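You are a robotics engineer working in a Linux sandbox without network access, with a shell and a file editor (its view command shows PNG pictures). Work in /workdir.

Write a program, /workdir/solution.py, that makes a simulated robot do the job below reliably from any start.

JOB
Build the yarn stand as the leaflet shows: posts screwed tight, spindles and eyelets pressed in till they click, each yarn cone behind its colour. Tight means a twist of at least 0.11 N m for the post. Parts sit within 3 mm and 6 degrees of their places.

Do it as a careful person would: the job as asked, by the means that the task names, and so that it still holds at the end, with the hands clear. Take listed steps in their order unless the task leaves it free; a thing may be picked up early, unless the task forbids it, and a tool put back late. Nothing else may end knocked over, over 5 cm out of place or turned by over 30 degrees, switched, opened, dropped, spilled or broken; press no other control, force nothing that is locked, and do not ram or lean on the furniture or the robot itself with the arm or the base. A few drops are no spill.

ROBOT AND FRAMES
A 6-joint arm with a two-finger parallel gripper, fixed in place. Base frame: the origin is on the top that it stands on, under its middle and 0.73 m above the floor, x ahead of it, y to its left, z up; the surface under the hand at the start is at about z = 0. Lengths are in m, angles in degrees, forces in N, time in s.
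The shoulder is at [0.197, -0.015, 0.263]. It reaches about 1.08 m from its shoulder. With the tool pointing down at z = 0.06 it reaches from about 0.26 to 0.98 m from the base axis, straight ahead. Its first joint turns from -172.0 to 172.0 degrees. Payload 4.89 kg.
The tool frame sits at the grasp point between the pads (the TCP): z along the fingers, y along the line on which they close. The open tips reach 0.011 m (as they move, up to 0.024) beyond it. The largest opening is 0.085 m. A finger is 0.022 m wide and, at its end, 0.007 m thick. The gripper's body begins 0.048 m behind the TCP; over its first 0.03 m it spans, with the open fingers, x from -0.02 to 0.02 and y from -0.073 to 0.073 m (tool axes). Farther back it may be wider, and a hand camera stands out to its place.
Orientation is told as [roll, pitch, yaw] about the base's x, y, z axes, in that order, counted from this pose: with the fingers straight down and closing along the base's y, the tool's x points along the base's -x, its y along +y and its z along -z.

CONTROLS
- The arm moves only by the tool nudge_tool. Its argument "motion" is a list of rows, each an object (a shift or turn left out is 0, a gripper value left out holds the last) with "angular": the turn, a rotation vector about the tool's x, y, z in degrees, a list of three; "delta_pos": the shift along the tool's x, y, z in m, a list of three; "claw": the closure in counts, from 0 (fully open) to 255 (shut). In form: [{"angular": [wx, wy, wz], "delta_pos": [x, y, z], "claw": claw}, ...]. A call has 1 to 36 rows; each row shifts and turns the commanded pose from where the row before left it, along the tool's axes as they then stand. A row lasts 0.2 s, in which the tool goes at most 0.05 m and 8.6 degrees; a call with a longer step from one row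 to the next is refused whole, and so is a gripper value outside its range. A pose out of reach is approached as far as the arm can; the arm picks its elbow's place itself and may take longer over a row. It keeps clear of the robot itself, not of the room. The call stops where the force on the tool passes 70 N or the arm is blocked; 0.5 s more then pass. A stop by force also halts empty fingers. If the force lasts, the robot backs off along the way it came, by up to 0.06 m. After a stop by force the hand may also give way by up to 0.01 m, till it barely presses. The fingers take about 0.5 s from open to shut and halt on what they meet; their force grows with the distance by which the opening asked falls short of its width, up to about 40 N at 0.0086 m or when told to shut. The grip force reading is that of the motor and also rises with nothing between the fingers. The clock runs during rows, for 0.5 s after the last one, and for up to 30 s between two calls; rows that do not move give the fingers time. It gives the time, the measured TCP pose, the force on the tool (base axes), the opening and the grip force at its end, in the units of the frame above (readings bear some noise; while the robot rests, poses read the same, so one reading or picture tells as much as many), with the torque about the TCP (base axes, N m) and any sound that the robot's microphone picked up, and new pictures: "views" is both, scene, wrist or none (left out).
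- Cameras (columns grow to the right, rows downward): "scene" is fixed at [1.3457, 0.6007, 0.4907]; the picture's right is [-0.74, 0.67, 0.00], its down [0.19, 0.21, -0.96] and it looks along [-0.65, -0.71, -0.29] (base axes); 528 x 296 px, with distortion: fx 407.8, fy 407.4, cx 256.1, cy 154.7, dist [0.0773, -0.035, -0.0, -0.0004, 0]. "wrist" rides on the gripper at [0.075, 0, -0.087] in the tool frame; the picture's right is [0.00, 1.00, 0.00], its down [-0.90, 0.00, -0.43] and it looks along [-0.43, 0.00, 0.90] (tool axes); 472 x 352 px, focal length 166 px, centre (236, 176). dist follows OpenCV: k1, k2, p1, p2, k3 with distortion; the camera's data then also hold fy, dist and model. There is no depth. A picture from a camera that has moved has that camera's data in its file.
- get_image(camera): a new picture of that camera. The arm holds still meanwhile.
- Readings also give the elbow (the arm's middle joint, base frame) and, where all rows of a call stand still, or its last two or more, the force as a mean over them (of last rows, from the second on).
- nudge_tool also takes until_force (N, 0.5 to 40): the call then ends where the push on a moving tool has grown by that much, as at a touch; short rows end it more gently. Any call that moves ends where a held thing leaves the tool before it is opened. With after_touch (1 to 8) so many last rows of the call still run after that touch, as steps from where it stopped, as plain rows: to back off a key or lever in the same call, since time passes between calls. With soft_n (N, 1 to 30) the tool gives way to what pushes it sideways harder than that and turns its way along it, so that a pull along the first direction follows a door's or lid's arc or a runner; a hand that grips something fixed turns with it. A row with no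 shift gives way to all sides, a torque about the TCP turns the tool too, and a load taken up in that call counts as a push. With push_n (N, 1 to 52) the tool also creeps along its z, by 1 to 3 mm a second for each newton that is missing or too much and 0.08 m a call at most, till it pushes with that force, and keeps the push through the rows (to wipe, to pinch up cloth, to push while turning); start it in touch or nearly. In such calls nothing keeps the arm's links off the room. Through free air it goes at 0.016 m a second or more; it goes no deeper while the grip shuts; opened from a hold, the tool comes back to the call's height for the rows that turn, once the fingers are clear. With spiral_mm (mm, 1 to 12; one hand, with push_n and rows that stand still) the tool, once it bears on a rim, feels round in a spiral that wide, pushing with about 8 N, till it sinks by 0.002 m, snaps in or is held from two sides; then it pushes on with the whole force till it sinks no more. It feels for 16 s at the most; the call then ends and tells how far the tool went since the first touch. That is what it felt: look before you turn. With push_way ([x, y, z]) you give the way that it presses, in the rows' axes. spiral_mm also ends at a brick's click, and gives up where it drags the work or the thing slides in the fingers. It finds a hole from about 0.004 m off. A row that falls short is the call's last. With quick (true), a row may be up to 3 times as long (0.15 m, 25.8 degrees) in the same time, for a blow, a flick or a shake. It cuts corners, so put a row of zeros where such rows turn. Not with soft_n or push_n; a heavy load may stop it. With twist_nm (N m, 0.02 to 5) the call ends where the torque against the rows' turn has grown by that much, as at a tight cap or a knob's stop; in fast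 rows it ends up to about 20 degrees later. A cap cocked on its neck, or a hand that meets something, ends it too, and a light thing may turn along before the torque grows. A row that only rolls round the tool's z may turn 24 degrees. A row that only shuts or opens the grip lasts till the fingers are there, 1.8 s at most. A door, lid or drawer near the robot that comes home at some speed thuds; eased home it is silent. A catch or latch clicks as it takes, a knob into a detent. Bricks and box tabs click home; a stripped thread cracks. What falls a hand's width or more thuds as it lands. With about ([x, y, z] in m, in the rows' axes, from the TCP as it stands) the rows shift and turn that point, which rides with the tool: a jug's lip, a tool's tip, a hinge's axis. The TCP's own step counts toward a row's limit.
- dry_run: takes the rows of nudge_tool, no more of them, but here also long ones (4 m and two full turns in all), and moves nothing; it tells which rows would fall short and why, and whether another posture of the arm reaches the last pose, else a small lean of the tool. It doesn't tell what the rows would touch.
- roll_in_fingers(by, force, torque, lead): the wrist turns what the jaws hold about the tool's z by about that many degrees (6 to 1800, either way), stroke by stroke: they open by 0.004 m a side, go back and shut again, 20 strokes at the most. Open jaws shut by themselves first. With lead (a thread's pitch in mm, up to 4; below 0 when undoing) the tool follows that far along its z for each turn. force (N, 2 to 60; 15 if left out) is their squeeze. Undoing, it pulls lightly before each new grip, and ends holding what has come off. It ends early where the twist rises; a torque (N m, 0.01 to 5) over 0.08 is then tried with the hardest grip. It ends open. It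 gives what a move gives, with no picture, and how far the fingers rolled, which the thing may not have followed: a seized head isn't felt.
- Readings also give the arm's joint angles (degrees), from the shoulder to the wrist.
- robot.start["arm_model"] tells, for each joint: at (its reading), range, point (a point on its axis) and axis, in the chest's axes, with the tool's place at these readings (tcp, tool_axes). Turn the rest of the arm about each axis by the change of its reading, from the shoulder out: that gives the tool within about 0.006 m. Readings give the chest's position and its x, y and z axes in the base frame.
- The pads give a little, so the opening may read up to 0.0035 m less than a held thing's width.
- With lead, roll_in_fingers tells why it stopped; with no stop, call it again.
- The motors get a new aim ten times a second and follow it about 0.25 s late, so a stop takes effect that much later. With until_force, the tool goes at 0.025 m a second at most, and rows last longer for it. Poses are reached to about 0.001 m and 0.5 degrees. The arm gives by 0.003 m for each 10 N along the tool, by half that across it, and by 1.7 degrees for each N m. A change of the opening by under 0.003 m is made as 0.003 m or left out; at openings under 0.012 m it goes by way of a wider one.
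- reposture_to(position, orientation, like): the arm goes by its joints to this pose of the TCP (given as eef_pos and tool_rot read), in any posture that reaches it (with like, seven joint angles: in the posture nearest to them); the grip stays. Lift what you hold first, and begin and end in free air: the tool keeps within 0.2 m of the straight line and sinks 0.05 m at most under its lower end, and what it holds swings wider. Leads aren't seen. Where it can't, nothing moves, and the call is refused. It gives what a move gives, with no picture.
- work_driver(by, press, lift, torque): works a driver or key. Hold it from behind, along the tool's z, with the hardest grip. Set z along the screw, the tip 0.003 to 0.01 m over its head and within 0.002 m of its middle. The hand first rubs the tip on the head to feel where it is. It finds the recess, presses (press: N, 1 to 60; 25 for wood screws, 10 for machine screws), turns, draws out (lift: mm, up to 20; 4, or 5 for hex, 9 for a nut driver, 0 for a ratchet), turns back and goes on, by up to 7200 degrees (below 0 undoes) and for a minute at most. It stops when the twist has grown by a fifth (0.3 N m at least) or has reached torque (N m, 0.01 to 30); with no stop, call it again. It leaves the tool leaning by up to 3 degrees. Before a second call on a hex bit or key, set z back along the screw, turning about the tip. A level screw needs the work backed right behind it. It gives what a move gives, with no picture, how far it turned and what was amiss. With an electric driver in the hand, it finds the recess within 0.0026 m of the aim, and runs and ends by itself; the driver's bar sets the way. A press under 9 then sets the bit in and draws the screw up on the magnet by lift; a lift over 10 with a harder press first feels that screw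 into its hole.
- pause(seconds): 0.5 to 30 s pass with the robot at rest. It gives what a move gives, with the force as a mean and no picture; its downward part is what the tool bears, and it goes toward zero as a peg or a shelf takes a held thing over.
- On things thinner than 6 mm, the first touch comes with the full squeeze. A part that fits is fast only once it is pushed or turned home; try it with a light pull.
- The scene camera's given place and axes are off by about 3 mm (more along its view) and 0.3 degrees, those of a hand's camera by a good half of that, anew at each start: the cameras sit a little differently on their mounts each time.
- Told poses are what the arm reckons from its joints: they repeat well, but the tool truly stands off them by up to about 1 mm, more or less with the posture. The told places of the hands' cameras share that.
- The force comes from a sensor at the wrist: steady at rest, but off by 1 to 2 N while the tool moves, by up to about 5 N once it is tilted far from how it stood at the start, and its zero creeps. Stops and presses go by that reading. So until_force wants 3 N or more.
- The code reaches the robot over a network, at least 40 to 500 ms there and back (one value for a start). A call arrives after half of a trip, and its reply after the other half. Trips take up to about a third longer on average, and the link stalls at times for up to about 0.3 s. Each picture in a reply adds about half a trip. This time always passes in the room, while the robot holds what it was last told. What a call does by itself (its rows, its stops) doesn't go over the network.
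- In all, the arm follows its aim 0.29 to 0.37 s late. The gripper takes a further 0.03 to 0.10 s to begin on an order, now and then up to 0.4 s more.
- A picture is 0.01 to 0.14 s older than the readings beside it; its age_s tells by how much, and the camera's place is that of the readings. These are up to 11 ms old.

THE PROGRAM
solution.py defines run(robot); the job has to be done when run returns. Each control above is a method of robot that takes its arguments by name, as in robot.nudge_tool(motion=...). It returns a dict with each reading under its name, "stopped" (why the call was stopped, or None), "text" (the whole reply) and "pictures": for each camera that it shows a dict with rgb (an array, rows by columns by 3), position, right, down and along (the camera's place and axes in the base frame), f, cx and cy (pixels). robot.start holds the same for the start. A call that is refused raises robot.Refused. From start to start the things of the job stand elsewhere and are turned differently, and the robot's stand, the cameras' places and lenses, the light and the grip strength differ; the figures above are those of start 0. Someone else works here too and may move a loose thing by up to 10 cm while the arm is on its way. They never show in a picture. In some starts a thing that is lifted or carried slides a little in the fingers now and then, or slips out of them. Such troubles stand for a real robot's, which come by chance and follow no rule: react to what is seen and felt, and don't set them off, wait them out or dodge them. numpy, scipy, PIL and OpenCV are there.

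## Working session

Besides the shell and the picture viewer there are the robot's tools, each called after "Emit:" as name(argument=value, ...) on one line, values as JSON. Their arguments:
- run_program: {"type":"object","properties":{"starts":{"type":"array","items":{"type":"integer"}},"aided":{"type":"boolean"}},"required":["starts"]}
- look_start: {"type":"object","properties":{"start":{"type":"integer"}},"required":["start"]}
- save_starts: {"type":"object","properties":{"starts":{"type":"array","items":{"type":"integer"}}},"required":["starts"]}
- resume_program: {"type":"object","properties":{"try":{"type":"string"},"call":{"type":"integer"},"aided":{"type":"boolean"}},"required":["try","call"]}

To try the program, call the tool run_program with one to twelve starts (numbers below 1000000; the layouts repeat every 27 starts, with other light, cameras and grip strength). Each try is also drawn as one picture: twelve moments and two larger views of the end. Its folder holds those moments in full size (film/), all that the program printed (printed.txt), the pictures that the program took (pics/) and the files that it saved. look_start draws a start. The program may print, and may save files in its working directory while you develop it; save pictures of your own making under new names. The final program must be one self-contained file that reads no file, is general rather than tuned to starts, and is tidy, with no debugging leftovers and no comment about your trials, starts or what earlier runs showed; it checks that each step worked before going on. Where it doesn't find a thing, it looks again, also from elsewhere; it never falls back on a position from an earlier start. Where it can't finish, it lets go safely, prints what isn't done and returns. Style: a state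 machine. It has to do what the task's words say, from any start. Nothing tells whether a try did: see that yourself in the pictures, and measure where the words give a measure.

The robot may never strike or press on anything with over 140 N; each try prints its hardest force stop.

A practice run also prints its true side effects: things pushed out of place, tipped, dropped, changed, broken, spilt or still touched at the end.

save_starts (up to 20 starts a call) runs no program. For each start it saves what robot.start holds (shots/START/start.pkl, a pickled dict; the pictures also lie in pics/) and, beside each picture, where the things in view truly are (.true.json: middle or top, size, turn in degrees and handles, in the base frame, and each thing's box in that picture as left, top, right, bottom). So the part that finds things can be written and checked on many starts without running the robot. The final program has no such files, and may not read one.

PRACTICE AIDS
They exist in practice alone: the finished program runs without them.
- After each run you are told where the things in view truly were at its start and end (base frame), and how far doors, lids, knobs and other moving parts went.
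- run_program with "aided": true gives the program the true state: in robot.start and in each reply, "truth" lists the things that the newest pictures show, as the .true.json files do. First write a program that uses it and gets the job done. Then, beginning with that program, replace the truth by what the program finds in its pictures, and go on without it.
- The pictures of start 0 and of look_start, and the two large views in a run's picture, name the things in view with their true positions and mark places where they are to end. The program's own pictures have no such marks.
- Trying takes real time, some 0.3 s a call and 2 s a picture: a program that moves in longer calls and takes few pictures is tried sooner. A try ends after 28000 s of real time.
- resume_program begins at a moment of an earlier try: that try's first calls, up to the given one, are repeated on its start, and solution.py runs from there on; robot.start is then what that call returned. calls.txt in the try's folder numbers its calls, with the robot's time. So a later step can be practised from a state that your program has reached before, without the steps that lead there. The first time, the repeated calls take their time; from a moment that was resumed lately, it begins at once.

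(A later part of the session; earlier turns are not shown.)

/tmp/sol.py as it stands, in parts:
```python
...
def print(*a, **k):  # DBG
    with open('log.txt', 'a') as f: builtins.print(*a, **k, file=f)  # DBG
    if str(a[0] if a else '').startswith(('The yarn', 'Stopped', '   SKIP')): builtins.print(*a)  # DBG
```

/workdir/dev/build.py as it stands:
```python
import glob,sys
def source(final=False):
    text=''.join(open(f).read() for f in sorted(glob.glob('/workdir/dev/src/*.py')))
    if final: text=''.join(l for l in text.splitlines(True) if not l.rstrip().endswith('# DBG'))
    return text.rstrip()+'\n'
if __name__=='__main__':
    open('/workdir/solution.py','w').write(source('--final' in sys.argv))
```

```bash
cd /workdir; cat dev/lib.py dev/dropdata.py dev/t_close.py; ls dev; grep -n -E "^   #|FLUNG" runs/017_start8/log.txt | cut -c1-120 | sed -n 1,32p
```

```text
import sys,pickle,time,glob
sys.path.insert(0,'/workdir/dev')
import build
open('/tmp/sol.py','w').write(build.source())
sys.path.insert(0,'/tmp')
from sol import *
from builtins import print
import builtins, sol; sol.print=lambda *a,**k: builtins.print(*a,**k) if VERBOSE else None
VERBOSE=False
from geo import grid as tile
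def ld(f): return pickle.load(open(f,'rb'))
def mkview(f,cam):
    d=ld(f); return View(d['pic'],d['op'],cam)
def draw(view,items,size=440,label='',crop=True,others=()):
    ms=[EdgeMatch(view,s,p,others,1.5) for s,p in items]
    px=np.concatenate([view.project(p(m.points)) for m,(s,p) in zip(ms,items)]+[np.zeros((0,2))])
    if crop and len(px): lo=px.min(0)-6;hi=px.max(0)+6
    else: lo=np.zeros(2);hi=view.size*1.0
    s=size/max(hi-lo);c=(lo+hi)/2
    M=np.array([[s,0,size/2-s*c[0]],[0,s,size/2-s*c[1]]])
    im=cv2.warpAffine(np.clip(view.rgb*(0.6+0.4*view.free[...,None])+np.array([0,0,60])*(1-view.free[...,None]),0,255)[:,:,::-1].astype(np.uint8),M,(size,size),flags=cv2.INTER_CUBIC)
    good=np.concatenate([(m.weights>0.5)&(abs(m.offsets)<0.8) for m in ms]+[np.zeros(0,bool)])
    for u,g in zip(px,good): cv2.circle(im,tuple(np.round((u-c)*s+size/2).astype(int)),1,(255,255,0) if g else (255,0,255),-1)
    cv2.putText(im,label,(3,14),0,0.5,(0,255,255),1)
    return im
np.set_printoptions(precision=4,suppress=True,linewidth=170)
cals=ld('/workdir/dev/cals.pkl')
def calcam(s):
    cam=Camera(); cam.gains=cals[s][0]; cam.error=Pose().stepped(cals[s][1]); return cam,Pose(cals[s][2],cals[s][3])
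SH={'post':POST,'cone spindle':SPINDLE,'cone holder':HOLDER,'yarn cone':CONE,'eyelet':EYELET}
def truths(s):
    kit=ld(f'/workdir/runs/013_start{s}/kit.pkl'); out={k:[] for k in SH.values()}
    for t in kit['truth']:
        if t['name'] in SH and t['name']!='eyelet': out[SH[t['name']]].append(np.array(t['centre']))
    out[EYELET]=[kit['o']+turn(Z,kit['yaw'])@[u,0.117,0.0195] for u in (.23,.27,.31,.35)]
    return out
from lib import *
SHN={s.name:s for s in (POST,SPINDLE,HOLDER,CONE,EYELET,BAR,BASE)}
FILES=sorted(glob.glob('/workdir/runs/016_start*/drop*.pkl'))
class FakeArm: pass
def load(f):
    d=ld(f); cam=Camera(); cam.gains=d['gains']; cam.error=Pose().stepped(d['error'])
    views=[]
    for r in d['views']:
        p,R=r['told']
        v=View(dict(rgb=r['rgb'],position=p,right=R[:,0],down=R[:,1],along=R[:,2],f=r['f'],cx=r['c'][0],cy=r['c'][1]),r['op'],cam); v.truth=r['truth']; v.number=0; views.append(v)
    b=Bench(FakeArm()); b.arm.camera=cam; b.base=Pose(*d['kit']).shifted(BASE_TOP*Z); b.furnish(); b.base=Pose(*d['base'])
    b.things=[Thing(SHN[n],Pose(p,R),c) for n,p,R,c in d['things']]
    d['name']=f.split('start')[1].replace('/drop','.')[:-4]
    return d,SHN[d['shape']],views,b
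if __name__=='__main__':
    for f in FILES:
        d=ld(f); t=d['true']; kit=Pose(*d['kit'])
        print(f.split('start')[1].replace('/drop','.')[:-4].ljust(6),d['shape'][:9].ljust(9),d['colour'][:3].ljust(3),'at',np.round(kit.local(d['at'])*1000).astype(int),'old',np.round(kit.local(d['old'][0])*1000).astype(int)[:2], t and (np.round(kit.local(t['centre'])*1000).astype(int).tolist(),t.get('yaw'),t.get('tilt')))
from dropdata import *
from multiprocessing import Pool
def one(f):
    d,shape,views,b=load(f)
    if shape is BAR or not d['true'] or (sys.argv[1:] and not any(a==d['name'] or a==shape.name.split()[-1] for a in sys.argv[1:])): return
    if (d['true'].get('tilt') or 0)<10 and shape is not EYELET: return
    c=np.array(d['true']['centre']); vs=views[1:]+views[:1]; t=time.time(); found=[]
    scr=b.screens(); g=b.ground()
    for v in vs: v.leave_out(b.parts())
    for k in (0,1):
        order=[vs[k],vs[1-k],vs[2]]
        ps=find_leads(vs[k],shape,d['colour'] or MATERIAL[shape],c+[.004,-.003,0],0.025 if shape is not EYELET else .012,g)[:1]
        found+=[fit_fallen(order,shape,p,scr,g) for p,_ in ps]
    if not found: return print(d['name'],'no leads')
    found.sort(key=lambda f:-f[1]); p,q=found[0]
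    print(d['name'].ljust(6),shape.name[:9].ljust(9),'%4.1fs'%(time.time()-t),'tilt',d['true'].get('tilt'),'%.0f'%angle(p.axis,Z),'err',np.round((p(shape.middle)-c)*1000,1),'q',' '.join('%.2f'%q for p,q in found),flush=True)
    pickle.dump((p.p,p.R,q),open('/tmp/fit_%s.pkl'%d['name'],'wb'))
    return np.hstack([draw(v,[(shape,p)],size=170,label=d['name'],others=scr) for v in vs[:2]])
with Pool(2) as P: ims=[i for i in P.map(one,FILES,1) if i is not None]
cv2.imwrite('v.png',tile(ims,4))
base.py
build.py
cal0.npy
cal0.py
cals.pkl
dropdata.py
e1.py
e10.py
e2.py
e3.py
e4.py
e5.py
e6.py
e7.py
e8.py
e9.py
geo.py
kitframe.py
lib.py
m0.png
m1.png
m2.png
mont.py
pole.py
room.py
room2.py
show.py
spgt.pkl
src
src_015
src_016
src_017
sub.py
t_bar.py
t_base.py
t_cal.py
t_close.py
t_col.py
t_dropview.py
t_err.py
t_eye.py
t_find.py
t_first.py
t_fplan.py
t_mask.py
t_mat.py
t_plan.py
t_shape.py
t_sp.py
t_sp2.py
t_sp3.py
truths.txt
v.png
v2.png
view.py
3:   #1 spot base base q 0.80 [0. 0. 0. 0. 0. 0.]  
23:   #9 refit spindle q 0.84 [ 0.56  0.3  -0.03  0.    0.    0.  ] err [-0.57  0.59  0.14]
25:   #10 refit spindle q 0.76 [ 0.31  0.19 -0.04  0.    0.    0.  ] err [-0.45  0.94  0.1 ]
32:   FLUNG after 10 of 14 at [ 563.12 -314.77  128.79]
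47:   #16 examine spindle q 0.76 [0. 0. 0. 0. 0. 0.] err [-1.35 -0.4   0.74]
48:   #17 examine spindle q 0.76 [0. 0. 0. 0. 0. 0.] err [-1.35 -0.4   0.74]
49:   #18 examine spindle q 0.76 [0. 0. 0. 0. 0. 0.] err [-1.35 -0.4   0.74]
53:   #19 refit spindle q 0.77 [ 0.89 -0.25  0.13  0.18 -0.64  0.28] err [-1.29 -0.76  0.32]
55:   #20 refit spindle q 0.74 [ 0.19  0.53  0.09  0.02 -0.13  9.03] err [-1.12 -0.27  0.23]
63:   #21 hand spindle q 0.44 [-0.04  0.36 -0.04  0.06  0.02  0.  ] err [-1.21  1.2  -1.5 ]
64:   #21 base base q 0.74 [-0.6   2.33  0.   -0.    0.   -0.24]  
67:   #22 hand spindle q 0.48 [ 0.01  0.36  0.02  0.06 -0.    0.  ] err [-0.87  1.11 -1.52]
68:   #22 base base q 0.64 [-0.94 -0.09 -0.   -0.    0.    0.1 ]  
73:   #23 base base q 0.73 [ 0.16 -0.91  0.   -0.    0.    0.19]  
74:   #23 check spindle q 0.71 [-0.27  0.77  1.34 -0.12 -0.31  0.  ] err [-2.08  2.41  0.23]
83:   #24 base base q 0.88 [ 1.36 -1.14  0.    0.   -0.   -0.11]  
84:   #24 check spindle q 0.69 [-0.05 -0.28 -0.31 -0.04  0.08  0.  ] err [-1.43  0.05 -0.42]
90:   #25 refit spindle q 0.82 [ 1.16 -0.36  0.    0.    0.    0.  ] err [-0.49  0.64  0.16]
92:   #26 refit spindle q 0.81 [0.42 0.11 0.07 0.   0.   0.  ] err [-0.07  0.76  0.23]
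99:   FLUNG after 7 of 10 at [ 414.66 -275.27  127.73]
114:   #32 examine spindle q 0.59 [0. 0. 0. 0. 0. 0.] err [-49.68  63.45 -29.13]
115:   #33 examine spindle q 0.59 [0. 0. 0. 0. 0. 0.] err [-49.68  63.45 -29.13]
116:   #34 examine spindle q 0.59 [0. 0. 0. 0. 0. 0.] err [-49.68  63.45 -29.13]
120:   #35 refit spindle q 0.61 [-0.05  0.43  1.24 -0.34 -0.   -0.34] err [-48.49  64.24 -29.13]
122:   #36 refit spindle q 0.59 [ 0.01  0.26 -0.    0.79 -0.   -3.43] err [-48.46  63.86 -29.12]
139:   #42 examine spindle q 0.28 [0. 0. 0. 0. 0. 0.] err [478.14 541.34 -49.17]
140:   #43 examine spindle q 0.28 [0. 0. 0. 0. 0. 0.] err [478.14 541.34 -49.17]
141:   #44 examine spindle q 0.28 [0. 0. 0. 0. 0. 0.] err [478.14 541.34 -49.17]
146:   #45 examine spindle q 0.61 [0. 0. 0. 0. 0. 0.] err [-49.67  64.76 -29.11]
147:   #46 examine spindle q 0.61 [0. 0. 0. 0. 0. 0.] err [-49.67  64.76 -29.11]
148:   #47 examine spindle q 0.61 [0. 0. 0. 0. 0. 0.] err [-49.67  64.76 -29.11]
152:   #48 refit spindle q 0.66 [-0.    0.11  0.83  0.03  0.01  0.03] err [-48.85  64.9  -29.13]
```

```bash
cd /workdir; cat dev/show.py; ls runs/017_start8/pics | head -4; python - <<'E'
import glob,cv2,numpy as np
fs=sorted(glob.glob('runs/017_start8/pics/*wrist.png'))
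print(len(fs),fs[:3])
ims=[cv2.imread(fs[i]) for i in (27,28,29,30,31)]
ims=[cv2.resize(i,None,fx=1.3,fy=1.3,interpolation=cv2.INTER_CUBIC) for i in ims]
ims.append(ims[0]*0)
cv2.imwrite('dev/v.png',np.vstack([np.hstack(ims[:3]),np.hstack(ims[3:])]))
E
```

```text
# usage: show.py run number[:label] ...   draws noted fits
from lib import *
import json
SHN={s.name:s for s in (POST,SPINDLE,HOLDER,CONE,EYELET,BAR,BASE)}
def runview(run,n,notes=None):
    notes=notes or ld(run+'/notes.pkl')
    f=sorted(glob.glob(run+'/pics/*_wrist.json'))[n]; j=json.load(open(f))
    j['rgb']=cv2.imread(f.replace('.json','.png'))[:,:,::-1]
    ns=[x for x in notes['notes'] if x[0]==n]
    cam=Camera(); cam.gains=notes['gains']; cam.error=Pose().stepped((ns or notes['notes'][-1:])[0][7])
    v=View(j,ns[0][6] if ns else FULL_OPENING,cam); v.number=n; v.truth=ns[0][10] if ns else None
    return v,ns
if __name__=='__main__':
    ims=[]
    for a in sys.argv[1:]:
        if a.startswith('runs'): run=a; continue
        n,_,lab=a.partition(':'); v,ns=runview(run,int(n))
        items=[(SHN[x[2]],Pose(x[3],x[4])) for x in ns if x[1].startswith(lab.replace('full','')) ]
        ims.append(draw(v,items,size=400,label=f'{run[5:]} {a}',crop=lab!='full' and bool(items)))
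    cv2.imwrite('dev/v.png',tile(ims,4))
000_scene.json
000_scene.png
000_wrist.json
000_wrist.png
444 ['runs/017_start8/pics/000_wrist.png', 'runs/017_start8/pics/002_wrist.png', 'runs/017_start8/pics/005_wrist.png']
```

View /workdir/dev/v.png

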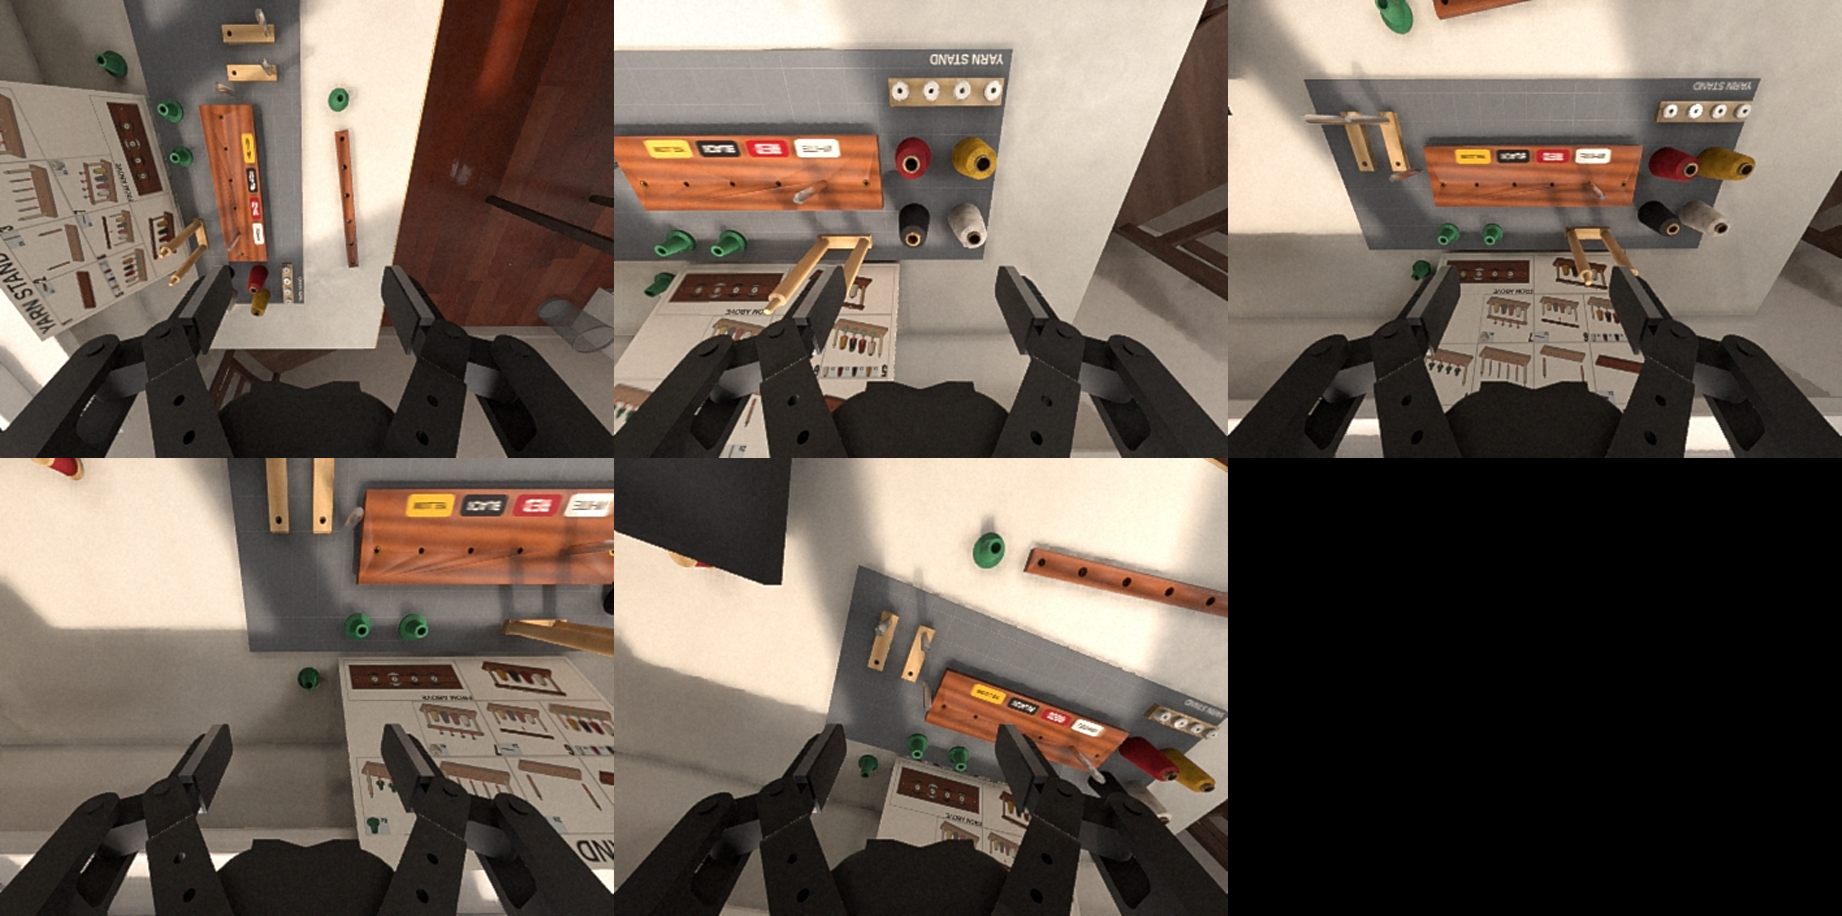

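```bash
cd /workdir; f(){ grep -E "FIND|FLUNG|TROUBLE|examined|leads|SKIP|! |grasp value|set down|gripped|SET_DOWN|TAMP" runs/017_start$1/log.txt | cut -c1-130 | awk '!(/grasp value/ && prev ~ /grasp value/) {print} {prev=$0}'; }; f 23 | awk '/FIND eyelet/{p=1} p' | head -110
```

```text
 305.6 FIND eyelet at +105 mm from the middle of the base
   grasp value 0.0139 tilt 0 op 0.042 roll 1 span 0.575
   gripped 0.0211 of 0.0220 42.7 [ 0.17 -0.21  0.36] [0.02 0.04 0.02]
   ! 324.2 thud None
   FLUNG after 12 of 12 at [ 594.23 -328.56  284.88]
   TROUBLE the eyelet slipped out of the fingers
   TROUBLE the eyelet is not at its place
 340.8 FIND eyelet at +105 mm from the middle of the base
   leads 0.42(0.585 -0.154) 0.40(0.609 -0.152) 0.31(0.467 -0.278) 0.22(0.575 -0.278) 0.18(0.443 -0.272) 0.11(0.777 -0.170)
   examined 0.60 0.61 0.62 lean 178 [ 608.18 -140.15    8.24]
   grasp value -0.0051 tilt 60 op 0.042 roll -113 span 0.446
   gripped 0.0209 of 0.0218 42.8 [ 2.4  -0.47  0.47] [ 0.09  0.18 -0.25]
 417.3 SET_DOWN 
   set down worth -0.0149
   examined 0.44 0.44 0.26 lean 92 [702.84 -69.97   9.15]
   TROUBLE the eyelet did not stay where it was put
 453.9 FIND eyelet at +105 mm from the middle of the base
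   leads 0.52(0.445 -0.280) 0.39(0.679 -0.206) 0.33(0.473 -0.278) 0.22(0.776 -0.204) 0.19(0.571 -0.278)
   examined 0.40 0.37 lean 75 [ 453.2  -280.17   35.42]
   examined 0.22 0.20 0.25 lean 109 [ 697.58 -215.49   42.01]
   examined 0.43 0.41 0.36 lean 102 [ 458.66 -273.82   49.02]
   examined 0.29 0.39 0.40 lean 109 [ 772.77 -184.26   20.45]
   grasp value 0.0058 tilt 0 op 0.042 roll -26 span 0.633
   gripped 0.0205 of 0.0220 42.4 [0.1  0.11 1.08] [0.02 0.03 0.03]
   ! 639.0 snap None
 643.9 FIND eyelet at +35 mm from the middle of the base
   grasp value 0.0135 tilt 7 op 0.042 roll 4 span 0.684
   gripped 0.0211 of 0.0220 43.1 [ 0.38 -0.3   0.31] [0.05 0.05 0.03]
   ! 661.0 thud None
   FLUNG after 7 of 15 at [ 734.43 -236.24  162.92]
   TROUBLE the eyelet slipped out of the fingers
 663.6 FIND eyelet at +35 mm from the middle of the base
   leads 0.48(0.456 -0.277) 0.39(0.680 -0.205) 0.35(0.796 -0.212) 0.32(0.576 -0.277) 0.31(0.756 -0.193) 0.20(0.780 -0.201)
   examined 0.34 0.29 0.39 lean 66 [ 466.51 -272.89   48.22]
   examined 0.17 0.20 0.21 lean 103 [ 690.46 -207.72   22.55]
   examined 0.69 0.70 0.69 lean 2 [ 795.47 -211.85   19.24]
   grasp value 0.0114 tilt 7 op 0.042 roll 4 span 0.685
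   gripped 0.0216 of 0.0220 43.0 [ 0.68 -0.18  0.42] [0.01 0.07 0.02]
 855.1 TAMP 
   ! 867.1 snap None
 871.6 FIND eyelet at -35 mm from the middle of the base
   grasp value 0.0228 tilt 0 op 0.042 roll -75 span 0.692
   gripped 0.0220 of 0.0220 43.0 [ 0.4  -0.1  -0.17] [-0.01  0.09  0.02]
   ! 889.2 thud None
   FLUNG after 12 of 16 at [ 568.73 -293.58  238.06]
   TROUBLE the eyelet slipped out of the fingers
 891.7 FIND eyelet at -35 mm from the middle of the base
   leads 0.75(0.642 -0.272) 0.48(0.616 -0.274) 0.43(0.828 -0.196) 0.31(0.474 -0.278) 0.29(0.446 -0.282) 0.27(0.584 -0.280)
   examined 0.69 0.70 lean 5 [ 638.33 -272.53   39.46]
   grasp value 0.0065 tilt 14 op 0.042 roll 56 span 0.503
   gripped 0.0220 of 0.0220 42.8 [ 0.83 -0.67  0.14] [0.1  0.11 0.01]
   ! 979.1 snap None
 983.7 FIND eyelet at -105 mm from the middle of the base
   grasp value 0.0231 tilt 0 op 0.042 roll 65 span 0.692
   leads 0.49(0.828 -0.196) 0.49(0.464 -0.278) 0.45(0.792 -0.196) 0.44(0.444 -0.276) 0.42(0.680 -0.208) 0.22(0.834 -0.216)
   examined 0.33 0.34 0.35 lean 69 [ 822.9  -185.57   17.3 ]
   examined 0.51 0.40 lean 88 [ 457.46 -275.67   57.33]
   examined 0.44 0.40 0.47 lean 99 [ 779.09 -180.55   23.53]
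   examined 0.40 0.41 lean 45 [ 467.69 -281.31   36.61]
   grasp value 0.0230 tilt 0 op 0.042 roll -125 span 0.692
   leads 0.62(0.584 -0.264) 0.62(0.774 -0.166) 0.60(0.468 -0.272) 0.60(0.448 -0.272) 0.60(0.822 -0.166) 0.60(0.782 -0.188)
   examined 0.45 0.33 0.38 lean 80 [ 583.02 -275.59   45.36]
   examined 0.37 0.40 0.38 lean 92 [ 793.44 -171.79   16.16]
   examined 0.39 0.41 lean 108 [ 456.86 -278.31   43.89]
   examined 0.52 0.41 lean 90 [ 454.81 -276.51   57.34]
   grasp value 0.0228 tilt 0 op 0.042 roll -125 span 0.696
   leads 0.64(0.460 -0.280) 0.61(0.592 -0.286) 0.60(0.828 -0.184) 0.59(0.612 -0.280) 0.56(0.440 -0.282) 0.55(0.788 -0.184)
   examined 0.42 0.41 lean 78 [ 454.3  -281.16   36.22]
   examined 0.67 0.62 lean 84 [ 595.72 -274.89   50.39]
   grasp value 0.0101 tilt 46 op 0.042 roll -121 span 0.439
   examined 0.48 0.50 0.28 lean 94 [ 586.18 -271.83   48.84]
   TROUBLE no loose eyelet was found within reach
1349.2 FIND eyelet at -105 mm from the middle of the base
   leads 0.49(0.828 -0.194) 0.42(0.792 -0.196) 0.40(0.458 -0.280) 0.39(0.678 -0.210) 0.28(0.450 -0.172) 0.22(0.586 -0.280)
   examined 0.34 0.35 0.36 lean 21 [ 819.32 -174.01    4.52]
   examined 0.42 0.38 0.43 lean 76 [ 796.67 -174.84   21.12]
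   examined 0.49 0.47 0.38 lean 85 [ 446.13 -274.66   44.1 ]
   examined 0.21 0.23 0.20 lean 92 [ 690.23 -210.73   18.63]
   grasp value 0.0231 tilt 0 op 0.042 roll -124 span 0.690
   leads 0.62(0.782 -0.166) 0.61(0.820 -0.164) 0.59(0.768 -0.166) 0.58(0.600 -0.268) 0.53(0.272 -0.178) 0.52(0.772 -0.188)
   examined 0.42 0.39 0.41 lean 159 [ 767.68 -172.32   17.95]
   examined 0.35 0.35 0.37 lean 99 [ 798.83 -185.53   21.82]
   examined 0.42 0.40 0.41 lean 156 [ 767.18 -172.6    17.88]
   examined 0.42 0.35 0.31 lean 94 [ 582.46 -276.09   40.89]
   grasp value 0.0229 tilt 0 op 0.042 roll -65 span 0.699
   leads 0.64(0.460 -0.282) 0.61(0.594 -0.286) 0.59(0.476 -0.282) 0.57(0.612 -0.280) 0.57(0.828 -0.184) 0.55(0.774 -0.180)
   examined 0.33 0.41 lean 84 [ 458.3  -277.2    41.22]
   examined 0.67 0.66 lean 84 [ 596.07 -274.92   50.74]
   grasp value 0.0105 tilt 46 op 0.042 roll -121 span 0.439
   examined 0.47 0.45 0.36 lean 93 [ 576.15 -271.9    48.54]
   TROUBLE no loose eyelet was found within reach
   SKIPPED eyelet at -105 mm from the middle of the base
```

```bash
cd /workdir; awk '/417.3 SET_DOWN/{p=1} p' runs/017_start23/log.txt | head -14 | cut -c1-160;  awk '/983.7 FIND/{p=1} p' runs/017_start23/log.txt | head -14 | cut -c1-160; awk '/453.9 FIND/{p=1} p' runs/017_start23/log.txt | grep found | cut -c1-150
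```

```text
 417.3 SET_DOWN 
   set down worth -0.0149
   route 7+7 rows of 22, room 0.040 ends 0.012
   route 7+7 rows of 22, room 0.040 ends 0.012
   in hand 0.70 0.68 0.71 0
   #41 hand eyelet q 0.70 [ 0.82  0.08 -0.28 -0.    0.14 -0.  ] err [-52.12 139.77  14.79]
   route 6+5 rows of 21, room 0.040 ends 0.012
   route 5+5 rows of 16, room 0.040 ends 0.012
   route 5+5 rows of 27, room 0.040 ends 0.012
   examined 0.44 0.44 0.26 lean 92 [702.84 -69.97   9.15]
   #42 examine eyelet q 0.44 [0. 0. 0. 0. 0. 0.] err [-52.16 140.03 -10.85]
   #43 examine eyelet q 0.44 [0. 0. 0. 0. 0. 0.] err [-52.16 140.03 -10.85]
   #44 examine eyelet q 0.44 [0. 0. 0. 0. 0. 0.] err [-52.16 140.03 -10.85]
   TROUBLE the eyelet did not stay where it was put
 983.7 FIND eyelet at -105 mm from the middle of the base
   grasp value 0.0231 tilt 0 op 0.042 roll 65 span 0.692
   route 2+5 rows of 13, room 0.033 ends 0.012
   route 2+5 rows of 13, room 0.033 ends 0.012
   #109 refit eyelet q 0.18 [-1.29  1.89 -0.01  0.    0.    0.  ] err [ 237.45  116.35 -165.36]
   found eyelet 0.30(0.798 -0.181) 0.25(0.773 -0.182) 0.23(0.838 -0.182) 0.22(0.852 -0.205) 0.20(0.847 -0.312) 0.19(0.848 -0.292)
   route 4+1 rows of 6, room 0.040 ends 0.012
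   found eyelet 0.42(0.840 -0.212) 0.33(0.837 -0.182) 0.32(0.774 -0.182) 0.29(0.848 -0.271) 0.27(0.848 -0.291) 0.25(0.812 -0.212)
   route 1+1 rows of 12, room 0.040 ends 0.012
   route 1+1 rows of 12, room 0.040 ends 0.012
   route 1+1 rows of 6, room 0.040 ends 0.012
   route 1+1 rows of 7, room 0.040 ends 0.012
   route 1+1 rows of 5, room 0.040 ends 0.012
   found eyelet 0.45(0.834 -0.216) 0.40(0.791 -0.185) 0.40(0.833 -0.185) 0.38(0.767 -0.185) 0.27(0.833 -0.236) 0.18(0.842 -0.422)
   found eyelet 0.70(0.755 -0.210) 0.68(0.795 -0.210) 0.58(0.835 -0.210) 0.43(0.776 -0.204) 0.41(0.815 -0.204) 0.41(0.833 -0.184)
   found eyelet 0.73(0.754 -0.210) 0.72(0.795 -0.210) 0.63(0.835 -0.210) 0.33(0.829 -0.191) 0.32(0.782 -0.184) 0.31(0.829 -0.235)
   found eyelet 0.68(0.835 -0.210) 0.68(0.795 -0.210) 0.68(0.755 -0.211) 0.39(0.788 -0.185) 0.36(0.835 -0.190) 0.33(0.814 -0.185)
   found eyelet 0.70(0.796 -0.212) 0.58(0.835 -0.210) 0.41(0.833 -0.185) 0.37(0.798 -0.185) 0.17(0.836 -0.420) 0.00(0.550 -0.527)X
   found eyelet 0.47(0.834 -0.216) 0.41(0.780 -0.185) 0.41(0.833 -0.184) 0.37(0.810 -0.185) 0.36(0.759 -0.185) 0.27(0.834 -0.236)
   found eyelet 0.30(0.798 -0.181) 0.25(0.773 -0.182) 0.23(0.838 -0.182) 0.22(0.852 -0.205) 0.20(0.847 -0.312) 0.19(0.848 -0.292)
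   found eyelet 0.42(0.840 -0.212) 0.33(0.837 -0.182) 0.32(0.774 -0.182) 0.29(0.848 -0.271) 0.27(0.848 -0.291) 0.25(0.812 -0.212)
   found eyelet 0.45(0.834 -0.216) 0.40(0.791 -0.185) 0.40(0.833 -0.185) 0.38(0.767 -0.185) 0.27(0.833 -0.236) 0.18(0.842 -0.422)
   found eyelet 0.44(0.805 -0.185) 0.36(0.844 -0.185) 0.35(0.824 -0.193) 0.19(0.754 -0.193) 0.18(0.860 -0.215) 0.18(0.706 -0.185)
   found eyelet 0.56(0.786 -0.185) 0.53(0.808 -0.184) 0.50(0.848 -0.184) 0.37(0.762 -0.185) 0.33(0.713 -0.209) 0.22(0.741 -0.185)
   found eyelet 0.46(0.781 -0.185) 0.41(0.828 -0.185) 0.35(0.807 -0.184) 0.29(0.757 -0.185) 0.17(0.733 -0.185) 0.14(0.706 -0.185)
   found eyelet 0.43(0.827 -0.187) 0.42(0.774 -0.186) 0.41(0.804 -0.185) 0.28(0.753 -0.183) 0.28(0.844 -0.216) 0.13(0.727 -0.189)
   found eyelet 0.49(0.838 -0.216) 0.41(0.642 -0.436) 0.37(0.835 -0.183) 0.33(0.823 -0.439) 0.33(0.760 -0.183) 0.33(0.807 -0.182)
   found eyelet 0.44(0.823 -0.186) 0.29(0.849 -0.200) 0.28(0.770 -0.191) 0.22(0.712 -0.206) 0.21(0.750 -0.184) 0.16(0.861 -0.217)
   found eyelet 0.53(0.820 -0.184) 0.50(0.848 -0.184) 0.48(0.769 -0.188) 0.47(0.789 -0.190) 0.33(0.714 -0.208) 0.32(0.848 -0.209)
   found eyelet 0.40(0.796 -0.183) 0.33(0.831 -0.187) 0.28(0.850 -0.187) 0.23(0.699 -0.217) 0.12(0.795 -0.237)
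   found eyelet 0.45(0.807 -0.185) 0.41(0.771 -0.185) 0.38(0.833 -0.186) 0.31(0.850 -0.202) 0.21(0.850 -0.293) 0.19(0.861 -0.217)
   found eyelet 0.57(0.786 -0.184) 0.55(0.840 -0.184) 0.54(0.760 -0.184) 0.53(0.810 -0.184) 0.34(1.048 0.088) 0.23(0.145 0.070)
   TROUBLE no loose eyelet was found within reach
   found eyelet 0.44(0.834 -0.205) 0.43(0.833 -0.185) 0.37(0.768 -0.185) 0.35(0.801 -0.185) 0.28(0.833 -0.236) 0.17(0.833 -0.434)
   found eyelet 0.48(0.811 -0.187) 0.46(0.832 -0.185) 0.33(0.777 -0.190) 0.27(0.848 -0.199) 0.19(0.754 -0.187) 0.19(0.708 -0.205)
   found eyelet 0.53(0.786 -0.184) 0.50(0.808 -0.184) 0.45(0.848 -0.184) 0.35(0.714 -0.207) 0.33(0.761 -0.184) 0.21(0.860 -0.218)
   found eyelet 0.42(0.781 -0.185) 0.39(0.761 -0.185) 0.38(0.805 -0.184) 0.37(0.841 -0.184) 0.15(0.741 -0.185) 0.15(0.840 -0.237)
   found eyelet 0.47(0.797 -0.186) 0.43(0.765 -0.186) 0.42(0.822 -0.186) 0.41(0.844 -0.187) 0.24(0.745 -0.182) 0.20(0.856 -0.213)
   found eyelet 0.44(0.840 -0.215) 0.40(0.641 -0.436) 0.36(0.835 -0.183) 0.34(0.781 -0.181) 0.34(0.823 -0.441) 0.32(0.760 -0.183)
   found eyelet 0.45(0.816 -0.185) 0.45(0.778 -0.185) 0.35(0.755 -0.185) 0.32(0.840 -0.184) 0.24(0.797 -0.193) 0.19(0.732 -0.185)
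   found eyelet 0.44(0.842 -0.186) 0.42(0.795 -0.185) 0.42(0.813 -0.185) 0.36(0.770 -0.184) 0.33(0.842 -0.217) 0.27(0.841 -0.237)
   found eyelet 0.57(0.785 -0.184) 0.55(0.760 -0.184) 0.52(0.839 -0.184) 0.49(0.820 -0.184) 0.46(0.841 -0.209) 0.21(0.145 0.070)
   TROUBLE no loose eyelet was found within reach
```

```bash
cd /workdir; python dev/show.py runs/017_start23 41:hand 42:examine 43:examine 44:examine 42:full 43:full 44:full 109:full
```

```text
(no output)
```

View /workdir/dev/v.png

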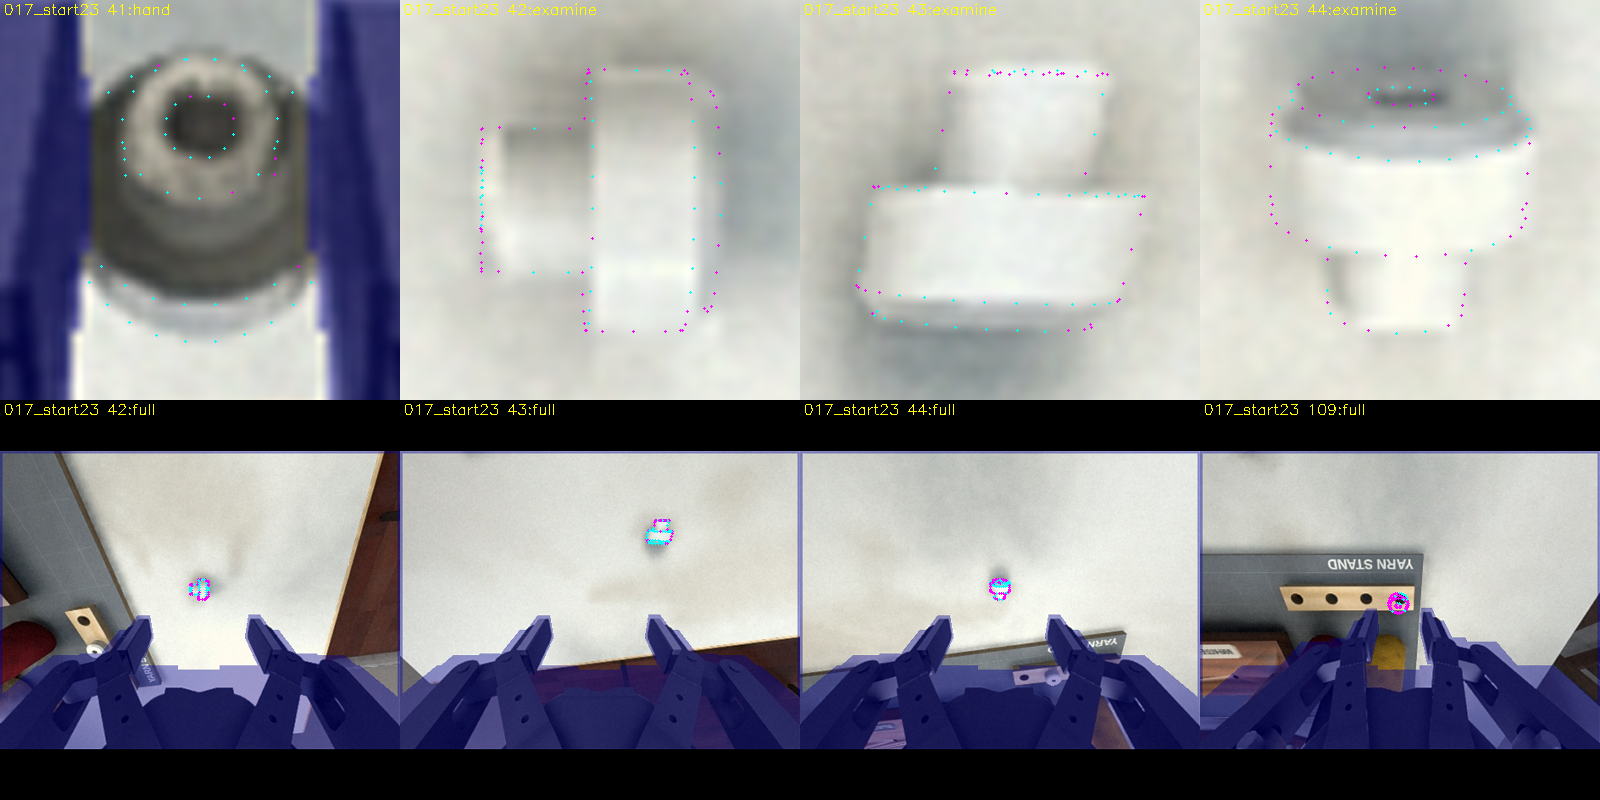

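```bash
cd /workdir; sed -n 146,244p dev/src/c_vision.py; sed -n 110,186p dev/src/d_search.py
```

```text
class EdgeMatch:
    """The edges that a view shows near those of a shape at a pose."""

    def __init__(self, view, shape, pose, others, reach):
        self.view = view
        eye = view.pose.p
        self.points, tangents = shape.edges(pose.local(eye))
        world = pose(self.points)
        shows = view.sees(world)
        in_picture = shows.sum()
        for other, other_pose in others:
            shows[shows] = ~other.blocks(other_pose.local(world[shows]), other_pose.local(eye))
        self.hidden = in_picture - shows.sum()
        self.points, world = self.points[shows], world[shows]
        pixels = view.project(world)
        along = unit(view.project(world + 1e-4 * tangents[shows] @ pose.R.T) - pixels)
        self.normals = along[:, ::-1] * [1, -1]

        offsets = np.arange(-reach - 1, reach + 1.01, 0.5)
        across = pixels[:, None] + offsets[:, None] * self.normals[:, None]
        profile = sum(view.sample(view.contrast, across + s * along[:, None]) for s in (-1, 0, 1)) / 3
        level = profile[..., 0].mean(axis=1, keepdims=True) + 40
        slope = np.linalg.norm(profile[:, 2:] - profile[:, :-2], axis=-1) / level
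        offsets = offsets[1:-1]
        left, middle, right = slope[:, :-2], slope[:, 1:-1], slope[:, 2:]
        peaks = np.where((middle >= left) & (middle > right), np.sqrt(middle), 0)
        best = np.argmax(peaks * np.exp(-0.5 * (offsets[1:-1] / (0.8 * reach)) ** 2), axis=1)
        pick = np.arange(len(best)), best
        bend = np.minimum(left[pick] - 2 * middle[pick] + right[pick], -1e-6)
        self.offsets = offsets[best + 1] + np.clip(0.25 * (left[pick] - right[pick]) / bend, -0.3, 0.3)
        self.weights = ramp(peaks[pick] ** 2, 0.015, 0.07)
        self.targets = pixels + self.offsets[:, None] * self.normals

    def misses(self, pose, camera_error=None):
        """Distances in pixels between the shape's edges at that pose and the matched ones."""
        eye = self.view.told @ (camera_error or self.view.camera.error)
        return np.sum((self.view.project(pose(self.points), eye) - self.targets) * self.normals, axis=1)


def robust_step(misses, weights, start, spread, scale):
    """Minimises the robust sum of misses(x) with a Gaussian prior of that spread about zero."""
    x = np.array(start, float)
    free = np.flatnonzero(spread > 0)
    probe = 1e-5 * np.eye(len(x))[free]
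    error = misses(x)
    slopes = np.stack([(misses(x + d) - error) / 1e-5 for d in probe], axis=1) * spread[free]
    change = np.zeros(len(free))
    for _ in range(5):
        w = weights * np.maximum(1 - ((error + slopes @ change) / scale) ** 2, 0) ** 2
        change = np.linalg.solve(slopes.T @ (w[:, None] * slopes) + np.eye(len(free)),
                                 -slopes.T @ (w * error) - x[free] / spread[free])
    x[free] += change * spread[free]
    return x


def agreement(matches, doubt=0.0):
    """The share of the model's edges that lie on an edge in the pictures; hidden ones count by doubt."""
    hits = np.concatenate([m.weights * ramp(np.abs(m.offsets), 1.2, 0.4) for m in matches])
    return float(hits.sum() / (len(hits) + 8 + doubt * sum(m.hidden for m in matches)))


def proof(views, shape, pose, others):
    """How surely the views show a shape at a pose."""
    return agreement([EdgeMatch(v, shape, pose, others, 1.5) for v in views], 0.4)


def fit(views, shape, prior, spread, others=(), reaches=(4, 3, 2, 1.5, 1.5), pivot=0.0, start=None):
    """Moves a shape onto the edges in the views. Gives its pose and the agreement, 0 to 1.

    spread tells how far it may be from the prior: along its x, y, z, and about them in degrees,
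    turning about the point at the height pivot. others are shapes and poses that may hide it.
    """
    spread = np.r_[spread[:3], np.radians(spread[3:])]
    hinge, back = prior @ Pose(pivot * Z), Pose(-pivot * Z)
    x = np.zeros(6) if start is None else np.r_[start[:3], np.radians(start[3:])]
    for reach in reaches:
        matches = [EdgeMatch(v, shape, hinge.stepped(x) @ back, others, reach) for v in views]
        x = robust_step(lambda y: np.concatenate([m.misses(hinge.stepped(y) @ back) for m in matches]),
                        np.concatenate([m.weights for m in matches]), x, spread, 0.9 * reach)
    pose = hinge.stepped(x) @ back
    return pose, agreement([EdgeMatch(v, shape, pose, others, 1.5) for v in views])


def calibrate(camera, views, base):
    """Finds the camera's mounting error together with the base's pose, from views all round it."""
    spread = np.r_[[0.003] * 3, np.radians([0.3] * 3), 0.01, 0.01, 0.0005, np.radians([0.1, 0.1, 3])]
    x = np.r_[Pose().step_to(camera.error), np.zeros(6)]
    for reach in (5, 4, 3, 2, 1.5, 1.5, 1.2):
        matches = [EdgeMatch(v, BASE, base.stepped(x[6:]), (), reach) for v in views]
        x = robust_step(
            lambda y: np.concatenate([m.misses(base.stepped(y[6:]), Pose().stepped(y[:6]))
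                                      for m in matches]),
            np.concatenate([m.weights for m in matches]), x, spread, 0.9 * reach)
        camera.error = Pose().stepped(x[:6])
    base = base.stepped(x[6:])
    return base, agreement([EdgeMatch(v, BASE, base, (), 1.5) for v in views])


    return distinct(shape, [(pose, proof(views, shape, pose, others)) for pose in poses])


def distinct(shape, found):
    """The poses, each with its agreement, that are not crowded out by a likelier one."""
    kept = []
    for pose, quality in sorted(found, key=lambda f: -f[1]):
        if all(shape.distance(other.local(pose(shape.middle))) > 0.7 * shape.radius for other, _ in kept):
            kept.append((pose, quality))
    return kept


def fit_resting(views, shape, pose, others=()):
    """Fits a loose part. The bar and the holders may lie aslant on the edge of the mat."""
    if shape not in ASLANT:
        return fit(views, shape, pose, (0.003, 0.003, 0.0003, 0, 0, 0), others, (4, 3, 2, 1.5))
    spread, pivot, starts = ASLANT[shape]
    best = fit(views, shape, pose, spread, others, pivot=pivot)
    for start in starts:
        if 0.25 < best[1] < 0.75:
            best = max(best, fit(views, shape, pose, spread, others, pivot=pivot, start=start),
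                       key=lambda f: f[1])
    if angle(best[0].axis, Z) < 10:
        level = Pose(best[0].p, swing(best[0].axis, Z) @ best[0].R)
        level = fit(views, shape, level, spread[:3] + (0, 0, spread[5]), others, (2, 1.5, 1.5))
        if level[1] > best[1] - 0.04:
            return level
    return best


def fit_in_hand(view, shape, grip, pinch):
    """Fits a held part as it was held, as having slid down, and as having swung in the fingers.

    Gives its pose in the tool's frame, the agreement, and whether it has moved.
    """
    prior, yaw = view.tool @ grip, 0.4 * (shape is BAR)
    fits = [(0, fit([view], shape, prior, (0.0004, 0.0003, 0.0004, 0.15, 0.4, yaw), (), (3, 2, 1.5, 1.5), pinch))]
    for doubt, spread, pitches, depths in ((0.05, 0.4, (0,), (0, -0.004, -0.008, 0.004)),
                                           (0.10, 12, (0, 5, -5, 12, -12, 24, -24), (-0.001,))):
        fits += [(doubt, fit([view], shape, prior, (0.0004, 0.0003, 0.005, 0.15, spread, yaw), (),
                             (5, 3, 2, 1.5, 1.5), pinch, (0, 0, z, 0, pitch, 0)))
                 for z in depths for pitch in pitches if fits[0][1][1] + doubt < 0.85]
    doubt, (pose, quality) = max(fits, key=lambda f: f[1][1] - f[0])
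    print('   in hand', ' '.join('%.2f' % max([f[1][1] for f in fits if f[0] == d], default=0) for d in (0, 0.05, 0.1)), doubt)  # DBG
    return view.tool.inverse() @ pose, quality, doubt > 0


def fit_on_seat(views, shape, seat, entry, others):
    """Fits a part on the axis of its seat, at any height up to where it enters."""
    spread = (0.0008, 0.0008, 0.003, 1, 1, 0.3)
    best = fit(views, shape, seat, spread, others)
    for height in np.arange(0.004, entry, 0.005) if best[1] < 0.6 else ():
        higher = fit(views, shape, seat.shifted(height * Z), spread, others)
        if higher[1] > best[1] + 0.1:
            best = higher
    return best


# For each such shape: the spread of its fit, the pivot, and other steps to start from.
ASLANT = {
    BAR: ((0.01, 0.004, 0.004, 8, 2, 2), -0.007,
          [(0, 0, 0, 18, 0, 0), (0, 0, 0, -18, 0, 0), (0.012, 0, 0, 0, 0, 0), (-0.012, 0, 0, 0, 0, 0)]),
    HOLDER: ((0.004, 0.004, 0.004, 8, 8, 0), 0.012,
             [(0, 0, 0, *turn(Z, heading) @ (17 * X)) for heading in range(0, 360, 60)]),
}
FOOT_HEIGHT = {POST: 0.0114, SPINDLE: 0.010, HOLDER: 0.004, CONE: 0.0084, EYELET: 0.0102}

# For each shape: a colour, points from its foot, and the shares of it that count as no and as yes.
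CUES = {
    POST: [('tan', np.outer([0.03, 0.08, 0.13], Z), 0.4, 0.8)],
    SPINDLE: [('tan', circle(0.01 * Z, 0.010, 4)[0], 0.2, 0.5),
              ('tan', np.outer([0.03, 0.06, 0.09], Z), 0.9, 0.5)],
    HOLDER: [('green', np.outer([0.005, 0.02], Z), 0.3, 0.7)],
    CONE: [('tan', circle(0.085 * Z, 0.009, 4)[0], 0.02, 0.25)],
    EYELET: [('tan', circle(0.01 * Z, 0.015, 4)[0], 0.05, 0.3),
             ('white', circle(0.019 * Z, 0.007, 4)[0], 0.3, 0.7)],
}
```

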